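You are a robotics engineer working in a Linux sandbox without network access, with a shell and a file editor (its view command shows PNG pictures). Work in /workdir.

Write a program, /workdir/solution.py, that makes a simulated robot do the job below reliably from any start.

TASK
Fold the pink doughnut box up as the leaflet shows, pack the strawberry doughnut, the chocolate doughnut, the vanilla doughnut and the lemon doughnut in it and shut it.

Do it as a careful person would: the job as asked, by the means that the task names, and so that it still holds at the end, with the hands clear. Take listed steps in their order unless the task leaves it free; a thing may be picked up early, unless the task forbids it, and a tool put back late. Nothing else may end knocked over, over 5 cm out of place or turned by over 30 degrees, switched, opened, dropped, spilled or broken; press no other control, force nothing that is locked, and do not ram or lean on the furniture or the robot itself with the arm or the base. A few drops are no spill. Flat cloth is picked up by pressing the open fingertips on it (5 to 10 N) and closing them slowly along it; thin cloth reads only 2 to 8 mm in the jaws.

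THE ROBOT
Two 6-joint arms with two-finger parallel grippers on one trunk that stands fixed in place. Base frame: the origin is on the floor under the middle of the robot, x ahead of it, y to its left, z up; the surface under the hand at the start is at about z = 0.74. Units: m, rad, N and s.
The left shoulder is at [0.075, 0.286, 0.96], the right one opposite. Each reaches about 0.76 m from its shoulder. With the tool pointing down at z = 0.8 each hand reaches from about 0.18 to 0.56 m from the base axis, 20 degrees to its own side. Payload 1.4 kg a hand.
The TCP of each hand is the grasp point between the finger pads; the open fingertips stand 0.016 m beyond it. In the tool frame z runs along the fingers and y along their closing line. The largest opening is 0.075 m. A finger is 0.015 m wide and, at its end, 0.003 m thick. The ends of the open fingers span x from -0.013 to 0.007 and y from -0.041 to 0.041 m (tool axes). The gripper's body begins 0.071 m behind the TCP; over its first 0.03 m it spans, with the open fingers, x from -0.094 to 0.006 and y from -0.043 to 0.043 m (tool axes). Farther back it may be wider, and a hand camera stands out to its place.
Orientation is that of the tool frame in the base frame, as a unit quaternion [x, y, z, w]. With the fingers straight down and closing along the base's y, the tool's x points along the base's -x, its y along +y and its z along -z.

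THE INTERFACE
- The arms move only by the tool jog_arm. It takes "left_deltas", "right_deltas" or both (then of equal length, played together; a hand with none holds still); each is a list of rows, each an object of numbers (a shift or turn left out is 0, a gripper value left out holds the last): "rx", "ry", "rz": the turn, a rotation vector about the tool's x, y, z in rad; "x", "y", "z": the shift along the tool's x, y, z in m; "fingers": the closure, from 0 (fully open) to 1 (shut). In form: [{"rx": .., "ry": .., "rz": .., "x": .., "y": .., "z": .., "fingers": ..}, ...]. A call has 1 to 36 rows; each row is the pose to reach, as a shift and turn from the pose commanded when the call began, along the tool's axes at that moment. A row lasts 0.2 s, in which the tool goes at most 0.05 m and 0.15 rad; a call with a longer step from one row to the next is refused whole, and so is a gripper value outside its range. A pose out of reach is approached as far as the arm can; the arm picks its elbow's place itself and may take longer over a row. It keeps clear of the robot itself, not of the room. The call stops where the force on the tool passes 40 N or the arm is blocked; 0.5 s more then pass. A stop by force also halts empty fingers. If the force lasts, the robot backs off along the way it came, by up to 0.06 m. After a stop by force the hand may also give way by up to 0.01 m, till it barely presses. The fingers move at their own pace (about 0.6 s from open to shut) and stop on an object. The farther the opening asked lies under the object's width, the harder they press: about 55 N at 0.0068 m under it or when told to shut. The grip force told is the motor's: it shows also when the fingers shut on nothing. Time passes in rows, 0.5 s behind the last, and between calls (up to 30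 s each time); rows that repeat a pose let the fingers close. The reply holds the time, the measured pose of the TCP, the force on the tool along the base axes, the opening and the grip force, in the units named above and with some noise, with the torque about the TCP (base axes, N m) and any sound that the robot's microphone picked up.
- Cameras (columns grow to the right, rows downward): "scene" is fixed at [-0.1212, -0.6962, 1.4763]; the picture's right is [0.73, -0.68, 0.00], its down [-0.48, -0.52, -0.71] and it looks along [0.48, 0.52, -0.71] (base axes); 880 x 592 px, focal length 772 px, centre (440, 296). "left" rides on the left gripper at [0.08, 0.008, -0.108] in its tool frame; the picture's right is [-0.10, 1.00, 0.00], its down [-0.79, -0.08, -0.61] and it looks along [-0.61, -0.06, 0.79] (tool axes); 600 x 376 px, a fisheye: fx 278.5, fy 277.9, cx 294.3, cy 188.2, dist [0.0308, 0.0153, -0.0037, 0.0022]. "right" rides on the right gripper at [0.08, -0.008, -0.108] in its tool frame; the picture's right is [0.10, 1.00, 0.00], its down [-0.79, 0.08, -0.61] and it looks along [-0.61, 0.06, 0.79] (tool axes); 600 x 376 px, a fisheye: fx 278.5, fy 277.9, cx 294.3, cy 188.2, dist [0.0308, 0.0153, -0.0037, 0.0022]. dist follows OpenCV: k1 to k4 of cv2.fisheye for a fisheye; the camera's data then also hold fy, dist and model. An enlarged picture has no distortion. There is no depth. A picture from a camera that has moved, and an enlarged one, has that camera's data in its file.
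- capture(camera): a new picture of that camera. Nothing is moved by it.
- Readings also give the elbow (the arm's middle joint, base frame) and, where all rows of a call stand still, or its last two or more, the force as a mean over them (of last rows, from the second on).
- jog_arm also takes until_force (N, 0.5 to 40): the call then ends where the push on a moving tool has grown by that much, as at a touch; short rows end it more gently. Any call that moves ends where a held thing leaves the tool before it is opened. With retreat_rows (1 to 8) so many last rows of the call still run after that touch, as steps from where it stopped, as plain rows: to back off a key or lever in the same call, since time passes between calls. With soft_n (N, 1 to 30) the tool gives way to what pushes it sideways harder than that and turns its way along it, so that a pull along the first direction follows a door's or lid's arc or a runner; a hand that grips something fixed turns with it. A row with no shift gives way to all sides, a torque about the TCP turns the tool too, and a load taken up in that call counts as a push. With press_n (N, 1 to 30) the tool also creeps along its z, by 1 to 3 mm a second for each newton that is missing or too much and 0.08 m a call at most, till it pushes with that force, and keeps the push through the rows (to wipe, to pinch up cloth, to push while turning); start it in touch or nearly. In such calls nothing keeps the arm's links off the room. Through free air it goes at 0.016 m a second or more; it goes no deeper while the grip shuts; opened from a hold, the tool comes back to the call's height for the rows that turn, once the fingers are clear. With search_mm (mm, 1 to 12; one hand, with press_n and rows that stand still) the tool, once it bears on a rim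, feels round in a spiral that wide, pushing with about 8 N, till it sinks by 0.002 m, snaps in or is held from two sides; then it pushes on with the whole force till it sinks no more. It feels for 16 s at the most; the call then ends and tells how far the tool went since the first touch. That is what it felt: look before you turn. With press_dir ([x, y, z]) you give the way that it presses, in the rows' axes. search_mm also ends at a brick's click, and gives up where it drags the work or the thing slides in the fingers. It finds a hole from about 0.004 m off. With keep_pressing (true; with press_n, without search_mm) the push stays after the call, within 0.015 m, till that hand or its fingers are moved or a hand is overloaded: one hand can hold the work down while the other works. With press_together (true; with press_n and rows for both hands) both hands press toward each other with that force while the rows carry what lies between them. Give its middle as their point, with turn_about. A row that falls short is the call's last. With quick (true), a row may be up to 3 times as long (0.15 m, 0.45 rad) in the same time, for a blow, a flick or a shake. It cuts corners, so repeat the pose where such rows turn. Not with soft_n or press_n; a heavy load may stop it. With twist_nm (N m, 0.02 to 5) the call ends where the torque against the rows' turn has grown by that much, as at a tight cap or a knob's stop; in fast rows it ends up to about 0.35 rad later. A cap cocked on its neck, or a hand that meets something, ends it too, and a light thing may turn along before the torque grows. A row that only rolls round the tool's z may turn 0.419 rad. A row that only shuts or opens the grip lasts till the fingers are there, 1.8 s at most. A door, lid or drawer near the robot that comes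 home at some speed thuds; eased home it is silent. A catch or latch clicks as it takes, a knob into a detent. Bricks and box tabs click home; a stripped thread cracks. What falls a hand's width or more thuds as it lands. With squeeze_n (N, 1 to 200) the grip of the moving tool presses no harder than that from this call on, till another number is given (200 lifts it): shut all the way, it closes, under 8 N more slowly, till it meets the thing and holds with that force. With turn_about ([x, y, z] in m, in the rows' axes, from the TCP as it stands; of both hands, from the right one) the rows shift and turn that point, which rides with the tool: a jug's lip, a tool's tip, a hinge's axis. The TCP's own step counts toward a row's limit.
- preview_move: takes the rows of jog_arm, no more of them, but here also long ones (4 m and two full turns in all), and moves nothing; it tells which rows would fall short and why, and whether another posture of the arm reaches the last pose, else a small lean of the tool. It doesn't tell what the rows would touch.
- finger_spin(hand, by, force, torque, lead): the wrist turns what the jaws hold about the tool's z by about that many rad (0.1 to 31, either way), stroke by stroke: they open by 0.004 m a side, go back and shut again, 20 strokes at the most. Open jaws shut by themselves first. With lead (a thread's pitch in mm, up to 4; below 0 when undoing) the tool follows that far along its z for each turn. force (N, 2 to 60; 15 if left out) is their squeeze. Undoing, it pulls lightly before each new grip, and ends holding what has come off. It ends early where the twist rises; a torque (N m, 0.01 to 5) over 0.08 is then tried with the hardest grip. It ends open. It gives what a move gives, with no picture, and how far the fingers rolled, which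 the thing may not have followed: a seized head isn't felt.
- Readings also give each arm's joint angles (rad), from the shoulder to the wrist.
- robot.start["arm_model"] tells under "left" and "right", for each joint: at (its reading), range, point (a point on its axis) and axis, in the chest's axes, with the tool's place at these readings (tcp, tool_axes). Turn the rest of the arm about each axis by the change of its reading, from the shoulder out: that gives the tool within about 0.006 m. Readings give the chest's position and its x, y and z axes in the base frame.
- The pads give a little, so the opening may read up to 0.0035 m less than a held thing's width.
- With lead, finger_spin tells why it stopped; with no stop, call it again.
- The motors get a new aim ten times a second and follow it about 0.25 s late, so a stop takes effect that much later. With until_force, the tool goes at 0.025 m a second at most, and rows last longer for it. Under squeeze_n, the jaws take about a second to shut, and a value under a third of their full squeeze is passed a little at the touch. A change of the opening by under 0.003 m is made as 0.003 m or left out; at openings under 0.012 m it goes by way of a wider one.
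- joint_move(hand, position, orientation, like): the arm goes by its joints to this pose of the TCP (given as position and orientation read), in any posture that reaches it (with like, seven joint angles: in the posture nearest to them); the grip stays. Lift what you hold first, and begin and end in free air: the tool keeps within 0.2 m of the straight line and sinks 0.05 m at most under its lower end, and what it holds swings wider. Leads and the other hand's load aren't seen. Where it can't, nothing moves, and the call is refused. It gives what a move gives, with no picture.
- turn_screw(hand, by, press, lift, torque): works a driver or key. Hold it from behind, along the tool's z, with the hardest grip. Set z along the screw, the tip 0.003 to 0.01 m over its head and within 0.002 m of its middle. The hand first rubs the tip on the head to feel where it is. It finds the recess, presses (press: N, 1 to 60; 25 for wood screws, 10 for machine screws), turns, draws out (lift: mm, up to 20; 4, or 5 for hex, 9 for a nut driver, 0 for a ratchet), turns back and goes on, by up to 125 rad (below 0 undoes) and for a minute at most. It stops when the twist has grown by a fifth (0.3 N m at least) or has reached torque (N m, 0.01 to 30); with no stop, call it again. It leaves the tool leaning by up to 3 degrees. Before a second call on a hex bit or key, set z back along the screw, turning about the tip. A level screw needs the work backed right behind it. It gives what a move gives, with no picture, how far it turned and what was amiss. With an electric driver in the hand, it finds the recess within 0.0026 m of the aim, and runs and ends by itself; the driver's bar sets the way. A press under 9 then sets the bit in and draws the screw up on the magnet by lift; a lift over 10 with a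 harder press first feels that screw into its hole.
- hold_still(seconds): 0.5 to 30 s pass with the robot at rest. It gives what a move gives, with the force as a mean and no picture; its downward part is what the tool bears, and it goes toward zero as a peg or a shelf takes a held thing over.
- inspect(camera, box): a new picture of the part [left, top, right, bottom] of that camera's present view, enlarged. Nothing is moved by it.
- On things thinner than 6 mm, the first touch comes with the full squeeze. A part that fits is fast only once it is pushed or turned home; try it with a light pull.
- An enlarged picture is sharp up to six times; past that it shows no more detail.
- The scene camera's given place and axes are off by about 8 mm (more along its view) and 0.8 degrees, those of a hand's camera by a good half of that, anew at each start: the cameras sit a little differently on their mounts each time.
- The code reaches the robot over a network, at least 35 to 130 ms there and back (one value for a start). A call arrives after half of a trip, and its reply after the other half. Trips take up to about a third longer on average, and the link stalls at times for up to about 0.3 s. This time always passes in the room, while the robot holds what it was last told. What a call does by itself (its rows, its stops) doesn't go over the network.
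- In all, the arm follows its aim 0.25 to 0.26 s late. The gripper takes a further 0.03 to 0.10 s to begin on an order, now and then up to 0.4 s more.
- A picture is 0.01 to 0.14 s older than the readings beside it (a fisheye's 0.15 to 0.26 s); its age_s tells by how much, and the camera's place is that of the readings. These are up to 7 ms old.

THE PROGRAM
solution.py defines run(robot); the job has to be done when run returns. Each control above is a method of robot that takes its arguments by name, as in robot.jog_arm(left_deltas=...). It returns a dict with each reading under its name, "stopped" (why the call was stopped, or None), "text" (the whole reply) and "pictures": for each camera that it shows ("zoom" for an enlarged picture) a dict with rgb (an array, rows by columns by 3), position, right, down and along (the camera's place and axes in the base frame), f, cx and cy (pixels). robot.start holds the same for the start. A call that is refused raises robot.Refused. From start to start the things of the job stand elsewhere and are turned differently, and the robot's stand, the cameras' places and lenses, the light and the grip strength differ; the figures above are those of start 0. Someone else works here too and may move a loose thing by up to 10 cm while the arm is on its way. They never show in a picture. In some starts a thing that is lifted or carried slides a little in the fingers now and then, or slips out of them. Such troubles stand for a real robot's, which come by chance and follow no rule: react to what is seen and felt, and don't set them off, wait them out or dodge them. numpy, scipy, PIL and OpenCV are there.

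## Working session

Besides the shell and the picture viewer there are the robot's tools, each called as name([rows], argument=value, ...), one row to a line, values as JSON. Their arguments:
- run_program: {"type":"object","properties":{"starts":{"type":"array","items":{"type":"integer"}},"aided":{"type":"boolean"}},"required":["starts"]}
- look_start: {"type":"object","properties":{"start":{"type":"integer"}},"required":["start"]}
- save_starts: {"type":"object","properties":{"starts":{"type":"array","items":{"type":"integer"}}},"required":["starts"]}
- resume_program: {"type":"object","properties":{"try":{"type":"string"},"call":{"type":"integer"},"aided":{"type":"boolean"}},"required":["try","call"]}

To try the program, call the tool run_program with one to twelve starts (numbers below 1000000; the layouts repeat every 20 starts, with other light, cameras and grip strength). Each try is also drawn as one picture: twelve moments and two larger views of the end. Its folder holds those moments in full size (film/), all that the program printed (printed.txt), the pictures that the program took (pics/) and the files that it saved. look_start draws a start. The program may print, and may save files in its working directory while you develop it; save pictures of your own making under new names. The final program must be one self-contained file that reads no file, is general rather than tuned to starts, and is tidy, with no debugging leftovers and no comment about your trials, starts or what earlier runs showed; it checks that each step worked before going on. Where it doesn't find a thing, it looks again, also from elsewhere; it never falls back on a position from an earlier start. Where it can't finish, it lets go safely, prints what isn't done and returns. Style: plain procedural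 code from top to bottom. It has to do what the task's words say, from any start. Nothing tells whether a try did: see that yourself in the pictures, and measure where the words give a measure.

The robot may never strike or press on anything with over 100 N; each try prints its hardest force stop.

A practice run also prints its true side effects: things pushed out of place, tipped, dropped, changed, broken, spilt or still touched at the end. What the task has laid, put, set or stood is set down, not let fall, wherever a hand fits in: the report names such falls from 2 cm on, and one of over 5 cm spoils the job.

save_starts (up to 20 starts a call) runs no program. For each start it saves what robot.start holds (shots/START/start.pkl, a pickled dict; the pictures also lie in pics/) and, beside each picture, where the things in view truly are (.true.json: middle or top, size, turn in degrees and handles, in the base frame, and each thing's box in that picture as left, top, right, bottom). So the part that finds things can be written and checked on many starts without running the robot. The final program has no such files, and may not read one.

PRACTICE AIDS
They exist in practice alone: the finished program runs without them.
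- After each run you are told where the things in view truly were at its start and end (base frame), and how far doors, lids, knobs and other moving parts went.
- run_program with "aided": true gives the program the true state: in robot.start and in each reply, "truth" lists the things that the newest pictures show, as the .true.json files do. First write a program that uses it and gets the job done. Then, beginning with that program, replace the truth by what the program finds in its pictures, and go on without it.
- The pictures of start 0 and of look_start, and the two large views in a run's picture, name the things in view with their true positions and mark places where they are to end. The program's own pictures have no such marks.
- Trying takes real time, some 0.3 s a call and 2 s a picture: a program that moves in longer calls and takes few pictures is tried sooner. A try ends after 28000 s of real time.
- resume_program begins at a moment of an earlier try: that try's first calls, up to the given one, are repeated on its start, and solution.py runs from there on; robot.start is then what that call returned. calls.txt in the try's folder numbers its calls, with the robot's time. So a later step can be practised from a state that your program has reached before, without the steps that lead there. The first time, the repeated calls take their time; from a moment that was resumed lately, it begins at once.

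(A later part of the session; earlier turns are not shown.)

```bash
cd /workdir; cat src/g_ears.py src/h_front.py src/y_run.py dev/dbg.py dev/full.py
```

```text
# ---------------------------------------------------------------- holding the box down, and folding the ears

def leaning(degrees, toward):
    """The fingers' direction when the hand's top leans so far toward this level direction."""
    return -np.cos(np.radians(degrees)) * UP - np.sin(np.radians(degrees)) * unit(np.r_[toward[:2], 0.0])


def hold_down(S, hand, T, width, force):
    """Press the fingertips on the card, and leave them so."""
    return (travel(S, hand, shifted(T, 0.02 * UP), width)
            and follow(S, hand, between(true_tool(S, hand), T, 3) + [T] * 2,
                       pushes=[-share * force * UP for share in (0, 0, 0.3, 0.7, 1)]))


def end_grip(S, name, side, degrees):
    """Jaws on an ear's faces from above; the hand's camera stands beyond its end (side 1) or its crease (-1)."""
    F = crease_frame(S, name, degrees)
    down = -np.sign(F[2, 1])
    return F @ tool_pose((0.037 + 0.01 * side, -0.003 * down, 0), (0, down, 0), (side, 0, 0))


def roll_ear(S, name, side):
    """Take an ear from above, turn it far inward, let its crease set, and let go of it square to its side."""
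    turns = np.linspace(degrees_of(S, name), 154, 21)
    T = end_grip(S, name, side, turns[0])
    if (glide(S, "right", T @ frame(p=(0, 0, -0.025)), rest=0) and glide(S, "right", T, rest=1)
            and follow(S, "right", [T] * 2, PINCH) and S["width"]["right"] > 0.0012):
        trace(S, 'gripped', name)  #dev
        if follow(S, "right", [end_grip(S, name, side, d) for d in turns]):
            trace(S, 'rolled', name)  #dev
            wait(S, CREASE_TIME)
            follow(S, "right", [end_grip(S, name, side, d) for d in np.linspace(turns[-1], 90, 9)], rest=0)
        expect_crease(S, name, 88, 8)
    follow(S, "right", [true_tool(S, "right")] * 2, 0.016, rest=0)
    withdraw(S, "right", distance=0.045)


def fold_ear(S, name):
    """Roll an ear till it is seen to stay in."""
    for _ in range(5):
        now = degrees_of(S, name)
        side = max((1, -1), key=lambda side: min(backward("right", end_grip(S, name, side, d))[1]
                                                 for d in np.linspace(now, 154, 12)))
        travel(S, "right", shifted(end_grip(S, name, side, now), 0.04 * UP), 0.024, height=0.075)
        box_may_have_moved(S, 0.002)
        expect_crease(S, name, now, 8)
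        seen = look(S, "right", name)
        compare(S, name)  #dev
        if not seen:
            look(S, "scene", name)
        elif degrees_of(S, name) > 76:
            return True
        else:
            roll_ear(S, name, side)
    return False


def fold_ears(S):
    """Fold the four ears in, while the left hand holds the blank by its front end."""
    park(S, "right", 0.1)
    calibrate_arm(S, "left", S["x"][BOX_AT:BOX_AT + 2] + (0, 0.08))
    for side, x in (("far", -0.07), ("near", 0.04)):
        T = box_frame(S) @ tool_pose((x, 0.178, CARD), leaning(42, (0, 1)), (-1, 0, 0))
        if not (hold_down(S, "left", T, 0.0, 12) and fold_ear(S, side + " back ear") and fold_ear(S, side + " front ear")):
            return False
        travel(S, "right", shifted(end_grip(S, "near back ear", -1, 0), 0.04 * UP), 0.024, height=0.075)
        withdraw(S, "left")
    return park(S, "left", 0.1)


# ---------------------------------------------------------------- the front wall

# The left hand's way over the front wall: its inner fingertip's y and z and its opening in mm, and its lean in degrees.
SWEEP = np.array([(206, 4, 0, 40), (186, 4, 0, 40), (184, 17, 0, 40), (179, 35, 0, 40), (168, 52, 0, 40),
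                  (153, 65, 0, 40), (137, 74, 10, 40), (120, 80, 22, 40), (101, 84, 35, 40), (84, 83, 47, 40),
                  (73, 76, 55, 40), (66, 66, 56, 40), (62, 55, 53, 32)], float)
# And on down, astride the wall, with the downward push in N.
CATCH = np.array([(63, 43, 46, 24, 6), (65, 31, 39, 17, 9), (68, 21, 34, 12, 12), (75, 15, 26, 10, 12)], float)
DESCENT = np.array([(76, 8, 24, 0, 13), (78, 4, 22, 0, 15), (83, 4, 16, 0, 11), (86, 4, 12.5, 0, 8)], float)


def front_pose(S, y, z, width, lean):
    """The left hand across the front wall (in mm): it leans outward or, to leave room, toward the near side."""
    T = tool_pose((0.004, y / 1000, z / 1000), leaning(lean, (0, 1)), (-1, 0, 0), (0, 0, 0))
    corner = np.array([0.005, -np.sign(T[1, 1]) * width / 2000, TIP])
    return box_frame(S) @ T @ frame(turn((0, -1, 0), np.radians(30 * (1 - lean / 40)))) @ frame(p=-corner)


def halved(stations):
    """The stations after the first, with one more between each two."""
    steps = np.arange(0.5, len(stations) - 0.9, 0.5)
    return np.column_stack([np.interp(steps, range(len(stations)), column) for column in stations.T])


def push_down_astride(S, stations):
    for *station, down in stations:
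        if not follow(S, "left", [front_pose(S, *station)] * 2, station[2] / 1000, [-down * UP] * 2):
            return False
        ftrace(S, '%d %d' % tuple(station[:2]))  #dev
    return True


def sweep_front(S):
    """Lift the front wall by its lip, curl its inner wall over the ears, and end astride both."""
    if not travel(S, "left", front_pose(S, 206, 35, 0, 40), 0.0):
        return False
    box_may_have_moved(S, 0.002)
    look(S, "left")
    compare(S, 'front')  #dev
    stations = halved(SWEEP)
    if not (glide(S, "left", front_pose(S, *SWEEP[0]))
            and lead(S, "left", [front_pose(S, *station) for station in stations], stations[:, 2] / 1000)
            and push_down_astride(S, CATCH)):
        return False
    for name, degrees, doubt in (("front", 90.5, 1), ("top", 30, 12), ("inner", 120, 6),
                                 ("near side", 86, 2), ("far side", 86, 2)):
        expect_crease(S, name, degrees, doubt)
    return True


def draw_box(S, goal):
    """Slide the box by its front wall to this place and turn, and go down astride that wall."""
    start, poses = S["x"][BOX_AT:BOX_AT + 3].copy(), []
    height = 1000 * (tip_of(true_tool(S, "left"))[2] - TABLE)
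    for share in np.r_[np.linspace(0, 1, 9), 1]:
        S["x"][BOX_AT:BOX_AT + 3] = start + share * (goal - start)
        poses.append(front_pose(S, 78, height, 20, 10 * (1 - share)))
    S["push"]["left"] = -3 * UP
    lead(S, "left", poses, 0.02, most=8)
    ftrace(S, 'drawn')  #dev
    return push_down_astride(S, DESCENT) and tip_of(true_tool(S, "left"))[2] < TABLE + 0.015


def press_tabs(S):
    """Press on the front wall's top with the right hand, the left one setting the inner wall, till both tabs click."""
    def pose(y, z):
        return box_frame(S) @ tool_pose((0.062, y, z), leaning(24, (1, -1)), (-0.5, -1, 0), (-0.003, 0, TIP))

    S["clicks"] = 0
    expect_crease(S, "top", 50, 10)
    box_may_have_moved(S, 0.007)
    travel(S, "right", pose(0.03, 0.075), 0.0, height=0.07)
    for y in (0.09, 0.092, 0.088, 0.094, 0.09):
        glide(S, "right", pose(0.088, 0.075))
        box_may_have_moved(S, 0.002)
        look(S, "right")
        compare(S, 'press')  #dev
        glide(S, "right", pose(y, 0.063))
        settle(S, "right", pose(y, 0.061))
        if follow(S, "right", [pose(y, 0.052)] * 8, pushes=-np.outer((3, 6, 10, 15, 20, 24, 27, 27), UP)):
            print(tip(S, 'right'), S['reply']['right_wrist_force'], end=' '); angles(S)  #dev
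            for width in (0.006, 0.0125, 0.006, 0.016):
                if S["clicks"] < 2:
                    play(S, {"left": [S["aim"]["left"]] * 4}, {"left": width})
                    angles(S, width)  #dev
            if S["clicks"] >= 2:
                play(S, {"left": [S["aim"]["left"]] * 20}, {"left": 0.02})
                angles(S, 'pressed on')  #dev
        withdraw(S, "right", distance=0.025)
        expect_crease(S, "top", 75, 8)
        expect_crease(S, "inner", 103, 8)
        if S["clicks"] >= 2:
            break
    travel(S, "right", pose(-0.05, 0.1), height=0.07)
    return S["clicks"] >= 2


def fold_front(S):
    """Raise the front wall, roll its top and inner wall in, and lock their tabs; the left hand stays on that wall."""
    def over_floor(x, z):
        return box_frame(S) @ tool_pose((x, -0.05, z), leaning(25, (0, -1)), (0, -1, 0))

    if not (raise_edge(S, "inner", 12, 30) and hold_down(S, "right", over_floor(0, CARD), 0.07, 22) and sweep_front(S)):
        return False
    withdraw(S, "right")
    travel(S, "right", over_floor(0.03, 0.08), 0.0, height=0.07)
    if not (draw_box(S, np.array([0.35, min(-0.12, S["tray"][:, 1].min() - 0.135), 0.0])) and press_tabs(S)):
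        return False
    for name, degrees, doubt in (("front", 90.3, 0.2), ("top", 78, 2), ("inner", 102, 2),
                                 ("near side", 89, 0.5), ("far side", 89, 0.5)):
        expect_crease(S, name, degrees, doubt)
    return True


# ---------------------------------------------------------------- the job

STEPS = (("find the blank and the tray", get_ready),
         ("fold the sides up", fold_sides),
         ("fold the ears in", fold_ears),
         ("fold and lock the front wall", fold_front),
         ("fold the back wall up", fold_back),
         ("fold the lid's wings and flap in", fold_lid_parts),
         ("stand the box ready", ready_for_packing),
         ("pack the doughnuts", pack_doughnuts),
         ("shut the lid", shut_lid))


def clear_hands(S):
    """Let go of whatever is held, and take both hands up and aside."""
    for hand in HANDS[::-1]:
        withdraw(S, hand, min(S["width"][hand] + 0.016, OPEN))
        park(S, hand, max(lid_top(S), 0.12))


def run(robot):
    S = new_state(robot)
    for k, (words, step) in enumerate(STEPS):
        try:
            done = step(S)
        except robot.Refused as refusal:
            done = print("Refused:", refusal)
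        if not done:
            print("Not done:", "; ".join(words for words, _ in STEPS[k:]))
            break
    clear_hands(S)


# ---- dev helpers
import pickle
np.set_printoptions(precision=1, suppress=True, linewidth=200)
def keep(S, name='S'):
    print('ALERTS', ALERTS)
    pickle.dump({k: v for k, v in S.items() if k not in ('robot', 'reply', 'dbg', 'dbg2')}, open(name + '.pkl', 'wb'))
def truth(S, r=None):
    r = r or S['robot'].capture(camera='scene')
    d = {}
    for t in r.get('truth', []):
        n = t['name'].replace('pink doughnut box', '').strip() or 'box'
        n = n.replace('right', 'near').replace('left', 'far').replace(' wall', '').replace('wall ', '').replace('lid ', '')
        d[n] = t
    return d
def tell(S, label='', r=None):
    d = truth(S, r)
    b = d.get('box')
    print('%.0f' % S['reply']['time'], label, {k: v['now'] for k, v in d.items() if abs(v.get('now', 0)) > 0.5},
          (b['centre'], round((b['yaw'] + 360) % 360 - 180, 1), b['tilt']) if b else '')
    return d
def snap(S, point=(0, 0, 0.03), half=0.13):
    c = S.setdefault('scene0', {k: v for k, v in S['robot'].start['pictures']['scene'].items() if k != 'rgb'}) if 'scene0' not in S else S['scene0']
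    P = apply(inverse(camera_frame(c)), apply(box_frame(S), point)); u, v = project(c, P); h = c['f'] * half / P[2]
    return S['robot'].inspect(camera='scene', box=[int(max(0, u - 1.486 * h)), int(max(0, v - h)), int(min(880, u + 1.486 * h)), int(min(592, v + h))])
def tip(S, hand, spot=(0, 0, TIP)):
    return 1000 * apply(inverse(box_frame(S)) @ true_tool(S, hand), spot)
def BP(S, point, fingers, front, spot=(0.0, 0.0, TIP)):
    return box_frame(S) @ tool_pose(np.array(point) / 1000, fingers, front, spot)
def lean(degrees, toward):
    """finger direction when the hand's top leans toward this horizontal direction"""
    a = np.radians(degrees)
    return -np.cos(a) * UP - np.sin(a) * unit(np.r_[toward, 0.0])
def init_truth(S):
    t = truth(S, S['robot'].start)['box']
    for k, (v, s) in enumerate(zip((*t['centre'][:2], np.radians((t['yaw'] + 360) % 360 - 180)), (0.01, 0.01, 0.03))):
        expect(S, BOX_AT + k, v, s)
PARK = {'left': np.array([-0.3, 0.1, 1.5, 1.4, 0, 0]), 'right': np.array([-0.3, 0.1, 1.5, 1.4, 0, 0])}
def calibrate(S):
    for h in HANDS:
        print(h, share_found(fit_box(S, h, S['robot'].start['pictures'][h], 40)))
    print('scene', share_found(fit_box(S, 'scene', S['robot'].start['pictures']['scene'], 28)))
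    for h, s in (('left', 1), ('right', -1)):
        o = 'left' if h == 'right' else 'right'
        swing_arms(S, {o: PARK[o]})
        for k, (p, f, x) in enumerate((((0, 60 * s, 130), lean(20, (0, s)), (-1, 0, 0)), ((-30, 60 * s, 90), lean(30, (-1, s)), (0, s, 0)), ((20, 40 * s, 80), lean(30, (.3, s)), (.7, s, 0)), ((-60, 40 * s, 70), lean(25, (-1, s * .5)), (-1, -.2 * s, 0)))):
            q, room = backward(h, BP(S, p, f, x))
            if room < 0.05:
                print('no reach', h, k); continue
            swing_arms(S, {h: q}, {h: 0.075 if k < 3 else 0.0}); learn_friction(S, h)
            before = tip(S, h)
            print(h, k, 'miss', before - p, '%.2f' % share_found(fit_box(S, h, take(S, h), 28)), tip(S, h) - before, fit_fingertips(S, h) if k in (1, 3) else '')
        print(arm_errors(S, h)[:12] * 1000, S['drag'][h] * [[1000], [1]])
    print(S['x'][BOX_AT:BOX_AT + 3] * 1000)
def load(robot, path):
    S = pickle.load(open('/workdir/runs/' + path, 'rb')); S['robot'] = robot; S['reply'] = robot.start
    S.setdefault('push', {h: np.zeros(3) for h in HANDS}); S.setdefault('astray', set()); S.setdefault('clicks', 0); S.setdefault('wood', {}); S.setdefault('carrying', False); S.setdefault('aimed width', dict(S['width']))
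    return S
def cal2(S):
    S['scene0'] = {k: v for k, v in S['robot'].start['pictures']['scene'].items() if k != 'rgb'}
    calibrate(S)
LOG = []; ALERTS = []
_note = note_readings
def note_readings(S, reply):
    _note(S, reply)
    if 'short' in reply.get('text', ''): print('TEXT', [l[:5] + l[52:170] for l in reply['text'].split('\n') if 'short' in l]); ALERTS.append('%.0f short' % reply['time'])
    if reply.get('stopped'): ALERTS.append('%.0f %s' % (reply['time'], reply['stopped'][:70]))
    if len(S['aim']) == 2:
        LOG.append({'reply': {k: v for k, v in reply.items() if k not in ('pictures', 'text')}, **{k: {h: np.copy(S[k][h]) for h in HANDS} for k in ('aim', 'q', 'way', 'push')}, 'x': S['x'].copy()})
        pickle.dump(LOG, open('log.pkl', 'wb'))
def wrench(S, h):
    q = S['q'][h]; T, points, axes = arm_chain(h, q)
    J = np.c_[np.cross(axes, apply(T, (0, 0, TIP)) - points), axes]
    return np.linalg.solve(J, STIFFNESS * (S['aim'][h] - q))
def swing_arms(S, goals, widths=None):
    for h, q in goals.items(): travel(S, h, forward(h, q), widths and widths[h])
def trace(S, label, name=None, hand='right'):
    d = truth(S, S['reply']); b = d.get('box'); out = ['%.0f' % S['reply']['time'], label]
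    if name:
        w = S['width'][hand]; T = inverse(crease_frame(S, name)) @ true_tool(S, hand)
        out += ['w %.1f' % (w * 1000), S['reply'][hand + '_gripper_force'], 1000 * apply(T, (0, 0, TIP)), S['reply'][hand + '_wrist_force'], d[name]['now'] if name in d else '?']
    if b: out += [1000 * (np.array(b['centre'][:2]) - S['x'][BOX_AT:BOX_AT + 2]), '%.0f' % ((b['yaw'] + 360) % 360 - 180 - np.degrees(S['x'][BOX_AT + 2]))]
    print(*out)
def compare(S, label=''):
    d = truth(S, S['reply']); b = d.get('box')
    print('%.0f' % S['reply']['time'], label, S.get('share'), ' '.join('%s %.0f/%.0f' % (k, degrees_of(S, k), v['now']) for k, v in d.items() if k in CREASES and (abs(v['now'] - degrees_of(S, k)) > 2.5 or k in label)),
          S['x'][BOX_AT:BOX_AT + 2] * 1000, '%.1f' % np.degrees(S['x'][BOX_AT + 2]), (b['centre'][:2], (b['yaw'] + 360) % 360 - 180) if b else '')
def _blob():
    B = [(0.082, 0, -0.113, 0.026), (0.05, 0, -0.12, 0.014), (0.02, 0, -0.12, 0.014)]
    B += [(x, y, -0.09, 0.02) for x in (-0.075, -0.044, -0.013) for y in (-0.04, -0.013, 0.013, 0.04)]
    B += [(-0.044, 0, z, 0.036) for z in (-0.12, -0.145, -0.17, -0.195)]
    return np.array(B)
BLOB = _blob()
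def spheres(hand, q, w):
    T, points, axes = arm_chain(hand, q)
    F = [(x, s * (w / 2 + r), z, r) for s in (1, -1) for z, r, xs in ((0.013, 0.002, (0.003, -0.011)), (0.0, 0.003, (0.002, -0.012, -0.024)), (-0.015, 0.005, (0, -0.018, -0.036)), (-0.035, 0.008, (-0.003, -0.027, -0.052)), (-0.055, 0.012, (-0.007, -0.037, -0.067))) for x in xs]
    B = np.r_[BLOB, F]
    arm = [np.r_[a + t * (b - a), r] for a, b, r in zip(points[1:4], points[2:5], (0.066, 0.056, 0.042)) for t in np.linspace(0, 1, 8)]
    return np.r_[np.c_[apply(T, B[:, :3]), B[:, 3]], arm]
def clearance(qs, ws):
    A, B = (spheres(h, qs[h], ws[h]) for h in HANDS)
    D = np.linalg.norm(A[:, None, :3] - B[None, :, :3], axis=2) - A[:, None, 3] - B[None, :, 3]
    return D.min(), np.unravel_index(D.argmin(), D.shape)
_play = play
def play(S, aims, widths=None, **options):
    n = max(len(r) for r in aims.values())
    c = min(clearance({h: (aims[h][min(k, len(aims[h]) - 1)] if h in aims else S['q'][h]) + arm_errors(S, h)[:6] for h in HANDS}, S['width']) for k in range(n))
    if c[0] < 0.005: print('CLEARANCE %.0f' % (1000 * c[0]), [int(i) for i in c[1]])
    return _play(S, aims, widths, **options)
def ftrace(S, label):
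    d = truth(S); b = d.get('box'); T = inverse(box_frame(S)) @ true_tool(S, 'left'); w = S['width']['left']
    tips = sorted([1000 * apply(T, (0.005, k * w / 2, TIP))[1:] for k in (1, -1)], key=lambda p: p[0])
    print(label, *tips, S['reply']['left_gripper_force'], [round(d[k]['now']) if k in d else '?' for k in ('front', 'top', 'inner')], 1000 * (np.array(b['centre'][:2]) - S['x'][BOX_AT:BOX_AT + 2]), (b['yaw'] + 360) % 360 - 180, b['tilt'])
def load_at(robot, run):
    """state of an earlier run at the moment from which this one resumes"""
    S = load(robot, run + '/S.pkl')
    L = pickle.load(open('/workdir/runs/' + run + '/log.pkl', 'rb'))
    e = min(L, key=lambda e: abs(e['reply']['time'] - robot.start['time']))
    print('resumed at', e['reply']['time'], robot.start['time'])
    for k in ('aim', 'q', 'way', 'push'): S[k] = {h: np.copy(e[k][h]) for h in HANDS}
    S['x'] = e['x'].copy(); S['width'] = {h: e['reply'][h + '_grip_width'] for h in HANDS}; S['astray'] = set()
    return S
def noise(S):
    return [l[:200] for l in S['reply']['text'].split('\n') if not l.startswith(('left', 'right', 'chest', 'time', 'stops'))]
def set_truth(S, doubt=3):
    d = truth(S)
    for k, v in d.items():
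        if k in CREASES: expect_crease(S, k, v['now'], doubt)
    b = d['box']
    for k, (v, s) in enumerate(zip((*b['centre'][:2], np.radians((b['yaw'] + 360) % 360 - 180)), (0.003, 0.003, 0.02))):
        expect(S, BOX_AT + k, v, s)
def angles(S, label='', names=('front', 'top', 'inner')):
    said = noise(S); d = truth(S); b = d.get('box')
    print('%.0f' % S['reply']['time'], label, [d[k]['now'] if k in d else '?' for k in names], 1000 * (np.array(b['centre'][:2]) - S['x'][BOX_AT:BOX_AT + 2]) if b else '', b and b['tilt'], *said)
def sweets(S, label, hand, middle):
    r = S['reply']; d = truth(S); D = [v for k, v in d.items() if k.endswith(' doughnut')]
    v = min(D, key=lambda v: np.linalg.norm(np.array(v['centre'][:2]) - middle)) if D else None
    print('%.0f' % r['time'], label, 'w %.1f' % (1000 * S['width'][hand]), r[hand + '_gripper_force'], 'tip', 1000 * (tip_of(true_tool(S, hand)) - np.r_[middle, TABLE]), *([v['name'][:4], 1000 * (np.array(v['centre']) - np.r_[middle, TABLE]), v['tilt']] if v else []))

class Counted:
    def __init__(self, robot, n=0): self.__dict__.update(r=robot, n=n)
    def __getattr__(self, name):
        f = getattr(self.r, name)
        if name in ('start', 'Refused'): return f
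        def call(**k):
            self.__dict__['n'] += 1
            return f(**k)
        return call
ALL = ('near side', 'far side', 'near back ear', 'far back ear', 'near front ear', 'far front ear', 'front', 'top', 'inner', 'back', 'lid', 'near wing', 'far wing', 'flap')
def drive(robot, path=None, first=None, last=99, prepare=None):
    import traceback, time
    if path:
        S = load(robot, path); first = S['next'] if first is None else first
        S['robot'] = Counted(robot, S.get('calls', 0))
    else:
        S = new_state(robot); first = 0; S['robot'] = Counted(robot)
        S['scene0'] = {k: v for k, v in robot.start['pictures']['scene'].items() if k != 'rgb'}
    if prepare: prepare(S)
    summary = []
    for k, (words, step) in enumerate(STEPS):
        if k < first or k > last: continue
        t0 = time.process_time()
        try: done = step(S)
        except Exception: traceback.print_exc(); print(traceback.format_exc()[-600:]); done = False
        angles(S, 'STEP %d %s' % (k, done), ALL)
        wait(S, 0.5)
        S['next'], S['calls'] = k + 1, S['robot'].n
        summary.append('%d:%s@%d/%.0fs/cpu%.0f' % (k, 'ok' if done else 'FAILED', S['calls'], S['reply']['time'], time.process_time() - t0))
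        pickle.dump({k: v for k, v in S.items() if k not in ('robot', 'reply', 'dbg', 'dbg2')}, open('S%d.pkl' % (k + 1), 'wb'))
        if not done: break
    else:
        if last >= len(STEPS) - 1:
            clear_hands(S); angles(S, 'END', ALL); snap(S, (0, 0, 0.03), 0.13)
    keep(S); print(*summary)
SHUT = ('back', 'lid', 'flap', 'near wing', 'far wing')
def run(robot):
    drive(robot)
```

```bash
cd /workdir; cat src/i_lid.py; ls runs/066_start19 runs/066_start19/pics | head -60; head -30 runs/066_start19/calls.txt | cut -c1-160
```

```text
# ---------------------------------------------------------------- the back wall, the lid's wings and its flap

# The right fingertips' y and z in mm: under the flap and up with the lid, down behind it, and up with the back wall.
LID_SWEEP = np.array([(-382, 2), (-348, 2), (-347, 25), (-343, 55), (-330, 95), (-305, 140), (-265, 178), (-215, 195),
                      (-195, 145), (-180, 85), (-165, 30), (-156, 6), (-144, 4)], float)
BACK_SWEEP = np.array([(-134, 4), (-130, 12), (-128, 22), (-123, 29), (-116, 33), (-107, 35), (-99, 35), (-94, 35)], float)
LID_LEAVE = np.array([(-94, 35), (-115, 32), (-160, 30), (-220, 50), (-285, 80)], float)
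# Grips on a wing: the camera's side, the hand's slant, and the angle at which the inner finger meets the lid.
WING_GRIPS = ((1, 15, 125), (1, 20, 135), (1, 30, 148), (1, 42, 156), (-1, 0, 125), (-1, 12, 146), (-1, 20, 153),
              (-1, 28, 156))


def behind_box(S, y, z):
    """The shut right hand behind the box (in mm); far back it leans toward the near side as well, to spare its reach.
    Close to the box it turns its broad side up, as a ramp that keeps the lid's edge away from the wrist."""
    aside, lean = np.interp(y, (-300, -200), (0.75, 0.15)), np.interp(z, (40, 150), (47, 30))
    roll = np.interp(y, (-300, -200), (0, 0.75))
    T = tool_pose((0, y / 1000, z / 1000), leaning(lean, (-aside, -1)), (-1, aside, 0))
    return box_frame(S) @ swing(tip_of(T), T[:3, 2], -roll) @ T


def grip_front(S):
    """Take the front wall, over which the left hand stands astride, as upright as that arm's reach allows."""
    B = box_frame(S)
    grips = [B @ tool_pose((-0.012, 0.093, 0.005), leaning(lean, (-1, 0)), (-1, 0, 0)) for lean in (0, 8, 16, 24)]
    T = next((T for T in grips if backward("left", T)[0][2] > JOINT_LOW[2] + 0.35), grips[-1])
    poses = between(true_tool(S, "left"), shifted(T, 0.006 * UP), 8)
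    follow(S, "left", poses, 0.026)
    settle(S, "left", poses[-1], 0.002, 2)
    follow(S, "left", [T] * 6, (0.026, 0.026, 0.012, 0.005), pushes=[-6 * UP] * 6)
    S["held"] = (B, T)
    box_may_have_moved(S, 0.004)
    print('grip', S['width']['left'], S['reply']['left_gripper_force'], tip(S, 'left')); angles(S)  #dev
    return 0.006 < S["width"]["left"] < 0.014


def tip_box(S, degrees, down):
    """With the left hand on the front wall, tip the box's rear up by these angles; below zero it is pressed down."""
    B, T = S["held"]
    poses = [swing(apply(B, (0, 0.098, 0)), B[:3, 0], -np.radians(d)) @ T for d in degrees]
    return follow(S, "left", poses, pushes=[-down * UP] * len(poses), rest=2)


def shift_box(S, goal):
    """Slide the box, held by its front wall, to this place and turn."""
    motion, before = on_table(*goal) @ inverse(box_frame(S)), true_tool(S, "left")
    S["held"] = [motion @ F for F in S["held"]]
    poses = sliding(before, S["held"][1])
    follow(S, "left", poses, pushes=[-UP] * len(poses), rest=4)
    tip_box(S, (-1, -2), 10)
    note_box_moved(S, true_tool(S, "left") @ inverse(before))


def about_lid_crease(S, radius, directions):
    """Points (y, z) of the box at this distance from the lid's crease, in directions that rise from the back."""
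    crease = apply(panel_frames(crease_angles(S))["back"], PANELS["lid"]["point"])[1:]
    return crease + radius * np.c_[-np.cos(np.radians(directions)), np.sin(np.radians(directions))]


def lid_direction(S):
    return degrees_of(S, "back") + degrees_of(S, "lid")


def raise_back(S):
    """Get the right hand under the lid and the back wall, tipping the box if that lies flat, and push the wall up."""
    way, tilts = LID_SWEEP, np.array([0, 0, 2, 4, 6, 8]) * (degrees_of(S, "back") < 12)
    if lid_direction(S) > 25:
        under = lid_direction(S) - 12
        way = 1000 * np.r_[about_lid_crease(S, 0.225, [under]),
                           about_lid_crease(S, 0.16, np.linspace(under, max(under, 70), 4))]
        way = np.r_[way, LID_SWEEP[-4:]]
    if not travel(S, "right", behind_box(S, way[0, 0], max(way[0, 1], 35)), 0.0, height=lid_top(S) + 0.04):
        return False
    box_may_have_moved(S, 0.003)
    fit_box(S, "right", take(S, "right"), 8)
    compare(S, 'behind')  #dev
    tip_box(S, tilts, 12)
    angles(S, 'tipped', ('front', 'back', 'lid', 'flap'))  #dev
    glide(S, "right", behind_box(S, *way[0]), rest=0)
    follow(S, "right", [behind_box(S, *station) for station in halved(way)], rest=0)
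    angles(S, 'under', ('front', 'back', 'lid', 'flap')); print(tip(S, 'right'))  #dev
    lead(S, "right", [behind_box(S, *station) for station in BACK_SWEEP[:3]], 0.0, most=6)
    tip_box(S, np.r_[tilts[-2:0:-1], -3], 20)
    angles(S, 'level', ('front', 'back', 'lid', 'flap')); print(tip(S, 'right'))  #dev
    lead(S, "right", [behind_box(S, *station) for station in BACK_SWEEP[[3, 4, 5, 6, 7, 7]]], 0.0, most=11)
    wait(S, CREASE_TIME)
    angles(S, 'up', ('front', 'back', 'lid', 'flap')); print(tip(S, 'right'), S['push']['right']); snap(S, (0, -0.15, 0.03), 0.22)  #dev
    follow(S, "right", [behind_box(S, *station) for station in halved(LID_LEAVE)])
    tip_box(S, [-2], 10)
    angles(S, 'rest', ('front', 'back', 'lid', 'flap'))  #dev
    expect_crease(S, "back", 42, 8)
    expect_crease(S, "lid", 32, 8)
    return True


def lid_top(S):
    """How high over the table the fingertips pass clear of the lid and its flap."""
    F = panel_frames(crease_angles(S))
    return max(apply(F[name], (0, y, 0))[2] for name, y in (("lid", -0.327), ("flap", -0.366))) + 0.025


def view_lid(S, *panels):
    """Look at the raised lid from above the box."""
    for name, doubt in (("back", 8), ("lid", 8), ("flap", 4)):
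        expect_crease(S, name, degrees_of(S, name), doubt)
    for x, y in ((-0.05, -0.08), (-0.08, -0.12), (-0.02, -0.06)):
        T = box_frame(S) @ tool_pose((x + 0.09 * ("near wing" in panels), y, lid_top(S)), -UP, (-1, 0, 0))
        travel(S, "right", T, 0.04, height=lid_top(S))
        box_may_have_moved(S, 0.003)
        seen = look(S, "right", "lid", *panels)
        compare(S, 'lid back ' + ' '.join(panels))  #dev
        if seen:
            return True
    return False


def supposing(S, place=None, lean=0.0):
    """The estimate with the box at another place, or the lid leaning more; where that lies flat, the back wall gives."""
    other = {**S, "x": S["x"].copy()}
    if place is not None:
        other["x"][BOX_AT:BOX_AT + 3] = place
    lid = degrees_of(S, "lid") + lean
    other["x"][CREASE_AT + CREASES.index("lid")] = np.radians(max(lid, 0.0))
    other["x"][CREASE_AT + CREASES.index("back")] += np.radians(min(lid, 0.0))
    return other


def lid_grip(S, name, side, slant, degrees):
    """Jaws on the faces of a wing or of the flap, from above; side is as for an ear, slant leans the hand's top."""
    F, a = crease_frame(S, name, degrees), np.radians(slant)
    if name == "flap":
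        return F @ tool_pose((0.013, 0.01, 0), (-np.cos(a), np.sin(a), 0), (0, -1, 0), (-0.003, 0, TIP))
    up = 1 if name == "near wing" else -1
    return F @ tool_pose((0.03, up * 0.058, 0), (-np.sin(a), -up * np.cos(a), 0), (side, 0, 0), (-0.003, 0, TIP))


def roll_poses(S, name, side, slant, lean, turns):
    """The grips along a roll, in whose first part the lid's lean changes by so much."""
    shares = np.minimum(1.5 * (turns - turns[0]) / (turns[-1] - turns[0]), 1)
    return [lid_grip(supposing(S, lean=share * lean), name, side, slant, d) for share, d in zip(shares, turns)]


def plan_roll(S, name):
    """The way to turn a wing or the flap farthest: the box's place, the grip, the lid's lean and the angles."""
    now, (x, y, yaw), plans = degrees_of(S, name), S["x"][BOX_AT:BOX_AT + 3], []
    places = [(x, y, yaw), (0.345, y, 0.0), (0.345, y, -0.17), (0.33, y, -0.3)]
    if name != "far wing":
        places += [(0.37, y, 0.17), (0.37, y, -0.17)]
    grips, leans = WING_GRIPS, (0, 15, -15, -30)
    if name == "flap":
        grips, leans = ((1, 15, 142), (1, 22, 128)), (-degrees_of(S, "lid") - 9,)
    for (moves, place), (side, slant, most), lean in product(enumerate(places), grips, leans):
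        there = supposing(S, place)
        left = box_frame(there) @ inverse(box_frame(S)) @ true_tool(S, "left")

        def fit(T):
            return at_ease(S, "right", T) and arms_apart(left, T)

        starts = [d for d in now + np.arange(0, 31, 6) if fit(lid_grip(there, name, side, slant, d))]
        if starts and starts[0] + 20 < most:
            turns = np.linspace(starts[0], most, 16)
            fits = [fit(T) for T in roll_poses(there, name, side, slant, lean, turns)]
            count = (fits + [False]).index(False)
            last = turns[count - 1]
            worth = last if name == "flap" or last > 148 else 0.8 * min(last, 108) + 0.2 * last
            worth -= 0.3 * (starts[0] - now) + 4 * bool(moves) + 10 * abs(place[2]) + 2 * bool(lean)
            plans.append((worth, place, (name, side, slant, lean, turns), count))
    return max(plans, key=lambda plan: plan[0])[1:] if plans else None


def roll_lid_part(S, name):
    """Take a wing or the flap by its faces, turn it far inward, let its crease set, and let go."""
    plan = plan_roll(S, name)
    if plan is None:
        return False
    place, roll, count = plan
    side, slant, _, turns = roll[1:]
    print(name, np.round(place, 3).tolist(), roll[1:4], turns[0], turns[count - 1])  #dev
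    if np.abs(place - S["x"][BOX_AT:BOX_AT + 3]).max() > 0.002:
        shift_box(S, place)
        view_lid(S)
    now = degrees_of(S, name)
    width = 0.04 + 0.0004 * (turns[0] - now)

    def open_grip(depth):
        T = lid_grip(S, name, side, slant, turns[0])
        middle = tip_of(lid_grip(S, name, side, slant, (now + turns[0]) / 2))
        return shifted(T, middle - tip_of(T) + depth * T[:3, 2])

    if not travel(S, "right", open_grip(-0.055), width, height=lid_top(S)):
        return False
    box_may_have_moved(S, 0.002)
    fit_box(S, "right", take(S, "right"), 8)
    compare(S, name + ' lid')  #dev
    poses = roll_poses(S, *roll)[:count]
    if (glide(S, "right", open_grip(-0.035), rest=0) and glide(S, "right", open_grip(0), rest=1)
            and follow(S, "right", between(open_grip(0), poses[0], 4), np.linspace(width, PINCH, 5)[1:], rest=2)
            and S["width"]["right"] > 0.0012):
        trace(S, 'gripped', name)  #dev
        rest = kept(turns[count - 1] - 4)
        if follow(S, "right", poses):
            wait(S, CREASE_TIME)
            S["rolled"] = turns[count - 1]
            trace(S, 'rolled', name); take(S, 'right')  #dev
            follow(S, "right", poses[min(np.searchsorted(turns, rest), count - 1):][::-1], rest=0)
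        expect_crease(S, name, max(now, rest), 8)
    T = true_tool(S, "right")
    follow(S, "right", [T] * 2 + [T @ frame(p=(0, 0, -d)) for d in (0.01, 0.025, 0.045, 0.06)], (0.015, 0.036), rest=0)
    return True


def fold_back(S):
    return grip_front(S) and stand_back(S)


def stand_back(S):
    """Push the back wall up till it is seen to stay well up."""
    for _ in range(3):
        if raise_back(S) and view_lid(S, "back") and degrees_of(S, "back") > 30:
            return True
    return False


def fold_lid_parts(S):
    """Fold both wings square to the lid and the flap nearly so, while the left hand holds the front wall."""
    for name, degrees in (("far wing", 84), ("near wing", 84), ("flap", 70)):
        S["rolled"] = 0
        for attempt in range(6):
            if view_lid(S, name) and degrees_of(S, name) >= (min(degrees, 72) if S["rolled"] >= 148 else degrees):
                break
            if attempt == 5 or not roll_lid_part(S, name):
                return False
    return True


def ready_for_packing(S):
    """Set the box square, bring its back wall up again, and let go of it."""
    shift_box(S, (0.355, S["x"][BOX_AT + 1], 0.0))
    view_lid(S)
    if degrees_of(S, "back") < 34 and not stand_back(S):
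        return False
    withdraw(S, "left", np.array([0.012, 0.02, 0.024, 0.024, 0.024]), 0.08)
    return True
runs/066_start19:
S.pkl
S1.pkl
S2.pkl
S3.pkl
S4.pkl
calls.txt
film
film.png
log.pkl
pics
printed.txt
solution.py

runs/066_start19/pics:
000_left.json
000_left.png
000_right.json
000_right.png
000_scene.json
000_scene.png
004_right.json
004_right.png
007_right.json
007_right.png
008_zoom.json
008_zoom.png
011_right.json
011_right.png
012_zoom.json
012_zoom.png
013_scene.json
013_scene.png
017_right.json
017_right.png
026_right.json
026_right.png
038_right.json
038_right.png
050_right.json
050_right.png
057_right.json
057_right.png
072_right.json
072_right.png
087_right.json
087_right.png
089_right.json
089_right.png
100_right.json
100_right.png
114_right.json
114_right.png
127_right.json
127_right.png
128_scene.json
128_scene.png
135_left.json
135_left.png
136_zoom.json
1 6.7 s jog_arm
2 9.1 s jog_arm
3 9.2 s capture
4 13.9 s jog_arm
5 14.0 s capture
6 14.6 s inspect
7 19.4 s jog_arm
8 19.6 s capture
9 20.1 s inspect
10 20.3 s capture
11 21.4 s hold_still
12 25.8 s jog_arm
13 25.9 s capture
14 27.9 s jog_arm
15 29.3 s jog_arm
16 30.7 s jog_arm
17 32.4 s jog_arm
18 34.2 s jog_arm
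19 35.0 s joint_move
20 36.6 s jog_arm
21 36.7 s capture
22 38.7 s jog_arm
23 40.1 s jog_arm
24 41.4 s jog_arm
25 43.6 s jog_arm
26 46.2 s jog_arm
27 50.8 s hold_still
28 52.6 s jog_arm
29 55.3 s jog_arm
30 55.4 s capture
```

```bash
cd /workdir; cut -c1-190 runs/066_start19/printed.txt
```

```text
9 cal right 0 True near 1.00  [ 410.8 -318.8] 1.5 ([0.415, -0.319], 2.0)
14 cal right 1 True near 0.99  [ 400.  -320.3] 1.4 ([0.415, -0.319], 2.0)
19 cal right 3 True near 1.00  [ 399.5 -320.5] 1.4 ([0.415, -0.319], 2.0)
19 STEP 0 True [0.0, 0.0, 0.0, 0.0, -0.0, '?', -0.0, 0.0, '?', 0.0, 0.0, 0.0, '?', '?'] [15.5  1.5] 0
26 hover near 0.99  [ 397.1 -319.7] 1.4 ([0.415, -0.319], 2.0)
37 hover near 1.00  [ 401.4 -320.7] 1.0 ([0.419, -0.319], 2.0)
44 shut w 45.6 16.4 [23.  -1.7 -1.5] [-6.0, -0.9, 22.4] 0.0 [18.6  0.7] 1
46 turned 44 w 41.5 0.0 [21.1  0.1 17.1] [-0.4, -1.6, 10.8] 12.9 [18.6  1.7] 1
51 held w 41.5 0.1 [21.2  0.1 17.1] [-0.4, -0.6, 9.8] 12.9 [17.6  1.7] 1
55 hover near 1.00  [ 402.  -320.9] 1.0 ([0.419, -0.319], 2.0)
62 shut w 45.9 11.7 [20.8 -1.4 -0.7] [-4.8, 0.3, 21.8] 13.4 [19.   0.9] 1
65 turned 44 w 42.8 0.0 [18.5 -2.5 18.1] [1.9, -1.3, 11.7] 23.2 [21.   1.9] 1
69 held w 42.8 0.1 [18.4 -2.2 18.1] [0.4, 0.4, 10.9] 23.2 [21.   1.9] 1
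74 hover near 0.98  [ 404.9 -320.7] 0.7 ([0.422, -0.319], 2.0)
82 hover near 0.99  [ 405.3 -319.9] 0.9 ([0.422, -0.319], 2.0)
88 shut w 42.2 7.9 [20.5 -0.6 -1. ] [-2.4, 0.4, 21.4] 24.6 [18.7  0.9] 1
92 turned 44 w 41.1 2.5 [16.4 -0.3 17. ] [1.1, -0.5, 11.1] 68.1 [18.7  0.9] 1
96 held w 41.1 2.0 [16.5 -0.4 16.9] [0.2, -0.9, 12.3] 68.1 [18.7  0.9] 1
101 hover near 0.99  [ 407.3 -320.4] 0.6 ([0.425, -0.319], 1.0)
107 clamped w 2.0 55.7 [-1.2  0.5 24.1] [-2.4, 0.8, 1.4] 69.5 [24.7  0.4] 0
113 over 49 w 2.0 55.7 [-25.9   0.4  11.9] [-2.7, 0.2, 2.6] 136.6 [30.1 -1.2] 1
133 hover near 0.97  [ 371.1 -306.1] -0.6 ([0.389, -0.304], 0.0)
136 hover near 1.00  [ 373.8 -304.2] -0.5 ([0.389, -0.304], 0.0)
144 shut w 45.6 16.7 [19.2 -0.7 -8.7] [4.7, -0.8, 24.6] 0.9 [13.2  0.2] 0
146 turned 44 w 42.8 16.3 [14.5 -1.9 15.3] [-2.3, 0.3, 17.6] 44.9 [13.2  0.2] 0
151 held w 42.8 15.2 [15.3 -1.8 16.8] [-2.8, 0.5, 18.4] 46.0 [13.2 -0.8] 1
156 hover near 1.00  [ 372.2 -304.1] -0.4 ([0.387, -0.304], 0.0)
163 shut w 42.5 12.9 [15.3 -2.2 -7. ] [5.7, -0.5, 23.2] 23.9 [11.8 -0.9] 1
167 turned 44 w 40.8 3.6 [ 9.8 -3.6 14.8] [-5.1, 0.1, 21.2] 70.1 [11.8 -0.9] 0
172 held w 40.8 3.1 [10.3 -3.8 15.1] [-4.9, 0.3, 20.2] 70.2 [11.8 -0.9] 1
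178 hover near 0.99  [ 368.  -304.5] -0.1 ([0.383, -0.305], 1.0)
184 clamped w 2.0 55.8 [ 0.5  0.9 18.5] [5.5, 0.4, 0.5] 72.2 [11.   0.5] 1
189 over 53 w 2.4 55.7 [-11.3   1.5  12.1] [0.8, -0.6, 7.5] 140.5 [19.1  0.8] 1
204 hover near 0.97  [ 365.1 -303.3] -0.5 ([0.38, -0.305], 0.0)
204 STEP 1 True [80.3, 83.9, -1.0, -0.9, '?', -0.8, 0.2, -0.0, -0.0, -0.3, '?', '?', '?', '?'] [14.9 -1.7] 0
217 cal left 1 False near 0.99  [ 366.2 -308.8] -1.7 ([0.38, -0.305], 0.0)
travel missed by [ 6.8 -3.  10.7] time: 220.2
left_position: [0.4078, -0.1602, 0.8573]
left_orientation: [0.867, 0.431, -0.161, 0.193]
left_wrist_force: [0.5, -0.4, 1.4]
left_mean force: [-2.94, 3.44, 0.35]
left_torque: [0.0, -0.04, 0
travel missed by [ -5.8   7.2 -14.1] time: 224.7
left_position: [0.3949, -0.1521, 0.8333]
left_orientation: [0.871, 0.432, -0.17, 0.159]
left_wrist_force: [-4.1, 6.0, -1.0]
left_mean force: [-2.38, 3.34, 0.03]
left_torque: [0.0, 0.04, -0
233 cal left 3 True near 0.98  [ 365.9 -312.5] -1.6 ([0.38, -0.305], 0.0)
243 far back ear near 0.97 19/20 far back ear -1/-1 back -0/-0 [ 364.5 -314.5] -1.7 ([0.38, -0.306], 0.0)
247 gripped w 2.0 56.2 [46.   2.6 -0.8] [-0.6, 0.8, 1.6] -1.0 [15.5  8.5] 2
254 rolled w 2.0 55.7 [-40.7   3.   20.7] [-4.9, -0.2, -0.6] 153.5 [15.5  8.5] 2
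268 far back ear near 0.99 30/33 far back ear 91/90 back -0/-0 [ 365.1 -316.1] -1.8 ([0.38, -0.306], 0.0)
273 far front ear near 0.99 20/20 far front ear -1/-1 front 0/-0 [ 364.1 -312.7] -1.9 ([0.38, -0.306], 0.0)
277 gripped w 2.0 56.4 [47.1 -2.8 -1.5] [4.9, 0.8, -0.2] -1.3 [16.9  6.7] 2
284 rolled w 2.0 56.8 [-43.9  -3.8  22.2] [-4.8, 0.0, -0.6] 153.2 [16.9  6.7] 2
298 far front ear near 1.00 14/14 far front ear 90/90 front 0/0 [ 364.2 -313.2] -1.7 ([0.381, -0.306], 0.0)
312 near back ear near 0.99 22/22 near back ear -1/-1 back -0/-0 [ 363.4 -316.9] -1.9 ([0.381, -0.307], 0.0)
315 gripped w 2.0 56.3 [28.1 -5.3 -0.3] [0.2, -1.5, 3.3] -0.9 [17.6  9.9] 2
321 rolled w 2.0 55.6 [-26.9  -5.8  12.9] [1.6, 2.3, 0.8] 152.8 [17.6  9.9] 2
335 near back ear near 0.99 30/30 near back ear 90/90 back -0/0 [ 364.6 -316.4] -1.8 ([0.381, -0.307], 0.0)
340 near front ear near 0.99 18/18 near front ear -1/-1 front 0/-1 [ 362.2 -315.5] -1.9 ([0.381, -0.307], 0.0)
343 gripped w 2.0 55.8 [27.1  5.   0. ] [-0.3, 1.2, 3.3] -0.4 [18.8  8.5] 2
349 rolled w 2.0 55.6 [-26.2   4.3  13.1] [1.5, -1.3, 3.7] 153.1 [18.8  8.5] 2
363 near front ear near 0.95 29/30 near front ear 90/90 front 0/0 [ 363.3 -315.5] -1.6 ([0.381, -0.307], 0.0)
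374 STEP 2 True [80.0, 83.8, 90.1, 90.2, 90.1, '?', '?', '?', '?', -0.1, 0.1, 0.3, 0.4, 0.0] [17.7  8.5] 0
380 hover near 0.98  [ 363.  -315.2] -1.9 ([0.381, -0.307], 0.0)
386 shut w 42.2 11.4 [19.   4.5 -3.8] [2.7, 6.0, 22.5] 0.3 [19.   5.2] 2
388 turned 30 w 42.2 11.3 [17.4  2.6  9.2] [1.1, 5.0, 17.2] 24.0 [19.   5.2] 2
392 held w 42.2 10.7 [17.4  2.6  9.6] [1.4, 5.1, 17.3] 24.6 [19.   5.2] 2
396 hover near 0.99  [ 362.8 -317.8] -1.9 ([0.382, -0.311], 0.0)
403 shut w 44.5 16.4 [16.8  2.6 -3.6] [2.3, 7.4, 23.3] 10.3 [19.2  4.8] 2
405 turned 30 w 43.2 10.2 [14.9  0.6  9.2] [0.9, 5.4, 18.4] 34.6 [19.2  4.8] 2
410 held w 43.2 9.8 [14.9  0.7  9.7] [0.3, 4.1, 20.5] 35.3 [19.2  4.8] 2
414 hover near 0.97  [ 362.9 -322.5] -1.9 ([0.381, -0.316], 0.0)
426 front near 0.99 front 0/0 [ 363.7 -326.7] -1.7 ([0.381, -0.316], 0.0)
63 43 [68.9 26.3] [110.8   7.5] 0.0 [0, 0, 16] [17.3 10.7] 0.0 0
65 31 [71.7 23.4] [108.3  10.6] 0.1 [0, 0, 16] [17.3 10.7] 0.0 0
68 21 [74.8 22.8] [107.2  13.6] 0.1 [0, 0, 16] [17.3 10.7] 0.0 0
75 15 [81.9 19.7] [106.6  13.5] 0.1 [0, 0, 16] [17.3 10.7] 0.0 0
drawn [80.7 17.7] [100.4  17.9] 0.0 [6, -1, 14] [ 26.  -89.8] 2.0 0
76 8 [75.6 12.1] [99.1 12. ] 0.1 [1, -6, 6] [ 25.  -88.8] 2.0 0
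78 4 [75.  13.4] [98.5 13.2] 0.2 [1, -6, 6] [ 25.  -88.8] 2.0 0
83 4 [76.5 10.6] [93.2 10.3] 1.9 [1, -6, 6] [ 25.  -88.8] 2.0 0
86 4 [80.3  8.4] [93.6  8.3] 3.1 [1, -6, 6] [ 25.  -88.8] 2.0 0
480 press NOT SEEN inner 120/6 top 50/-6 front 90/1 near side 86/80 [ 350.  -205.2] 0.0 ([0.375, -0.294], 2.0)
CLEARANCE 5 [4, 14]
CLEARANCE 3 [4, 14]
CLEARANCE 2 [4, 14]
CLEARANCE -7 [46, 14]
[45.3 68.3  3.9] [0.5, 0.5, 5.5] 488  [0.7, -6.1, 5.4] [ 25.  -88.8] 0
CLEARANCE 1 [3, 14]
490 0.006 [0.7, -6.1, 5.4] [ 25.  -88.8] 0
CLEARANCE 1 [3, 14]
492 0.0125 [0.7, -6.0, 5.3] [ 25.  -88.8] 0
CLEARANCE 1 [3, 14]
494 0.006 [0.7, -6.0, 5.3] [ 25.  -88.8] 0
CLEARANCE 1 [3, 14]
495 0.016 [0.7, -6.0, 5.3] [ 25.  -88.8] 0
CLEARANCE -9 [43, 14]
499 press NOT SEEN inner 103/5 top 75/-6 front 90/1 near side 86/80 [ 350.  -205.2] 0.0 ([0.375, -0.294], 2.0)
CLEARANCE 4 [5, 14]
CLEARANCE -4 [46, 14]
[47.9 67.8  4.6] [-0.9, 0.0, 3.2] 507  [0.7, -5.9, 5.2] [ 25.  -88.8] 0
CLEARANCE 3 [3, 14]
509 0.006 [0.7, -5.9, 5.2] [ 25.  -88.8] 0
CLEARANCE 3 [3, 14]
510 0.0125 [0.7, -5.8, 5.1] [ 25.  -88.8] 0
CLEARANCE 3 [3, 14]
512 0.006 [0.7, -5.7, 5.1] [ 25.  -88.8] 0
CLEARANCE 3 [3, 14]
514 0.016 [0.7, -5.7, 5.0] [ 25.  -88.8] 0
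CLEARANCE -5 [43, 14]
517 press NOT SEEN inner 103/5 top 75/-6 front 90/1 near side 86/80 [ 350.  -205.2] 0.0 ([0.375, -0.294], 2.0)
CLEARANCE 4 [4, 14]
CLEARANCE -8 [46, 14]
[44.7 65.4  4.2] [-2.3, 0.2, 5.5] 524  [0.7, -5.7, 5.0] [ 25.  -88.8] 0
CLEARANCE 1 [3, 14]
526 0.006 [0.7, -5.6, 5.0] [ 25.  -88.8] 0
CLEARANCE 1 [3, 14]
527 0.0125 [0.7, -5.6, 4.9] [ 25.  -88.8] 0
CLEARANCE 1 [3, 14]
529 0.006 [0.7, -5.5, 4.9] [ 25.  -88.8] 0
CLEARANCE 1 [3, 14]
530 0.016 [0.7, -5.5, 4.9] [ 25.  -88.8] 0
CLEARANCE -11 [46, 14]
534 press NOT SEEN inner 103/5 top 75/-6 front 90/1 near side 86/80 [ 350.  -205.2] 0.0 ([0.375, -0.294], 2.0)
CLEARANCE 3 [5, 14]
CLEARANCE -6 [46, 14]
[50.  67.2  3.7] [3.2, 3.6, 6.6] 543  [0.6, -5.5, 4.9] [ 25.  -88.8] 0
544 0.006 [0.7, -5.5, 4.9] [ 25.  -88.8] 0
546 0.0125 [0.7, -5.5, 4.9] [ 25.  -88.8] 0
548 0.006 [0.7, -5.5, 4.9] [ 25.  -88.8] 0
550 0.016 [0.7, -5.5, 4.9] [ 25.  -88.8] 0
CLEARANCE -7 [46, 14]
554 press NOT SEEN inner 103/5 top 75/-6 front 90/1 near side 86/80 [ 350.  -205.2] 0.0 ([0.375, -0.294], 2.0)
CLEARANCE 3 [4, 14]
CLEARANCE -8 [46, 14]
[53.9 79.  30.5] [6.3, 4.9, 16.1] 562  [0.7, -5.5, 4.9] [ 25.  -88.8] 0
564 0.006 [0.6, -5.3, 4.8] [ 25.  -89.8] 0
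CLEARANCE 3 [3, 14]
566 0.0125 [0.7, -5.4, 4.8] [ 25.  -89.8] 0
CLEARANCE 3 [3, 14]
567 0.006 [0.7, -5.4, 4.8] [ 25.  -89.8] 0
CLEARANCE 3 [3, 14]
569 0.016 [0.7, -5.4, 4.8] [ 25.  -89.8] 0
CLEARANCE -9 [46, 14]
573 STEP 3 False [80.0, 83.9, 89.7, 89.8, 89.7, 89.8, 0.7, -5.4, 4.8, '?', '?', '?', '?', '?'] [ 25.  -89.8] 0
ALERTS ['32 stopped in row 5 (right hand): the force on the tool passed its limit ', '77 stopped in row 4 (right hand): the force on the tool passed its limit ', '91 stopped in row 6 (right 
0:ok@11/21s/cpu6 1:ok@102/205s/cpu5 2:ok@176/375s/cpu4 3:FAILED@341/575s/cpu12
```

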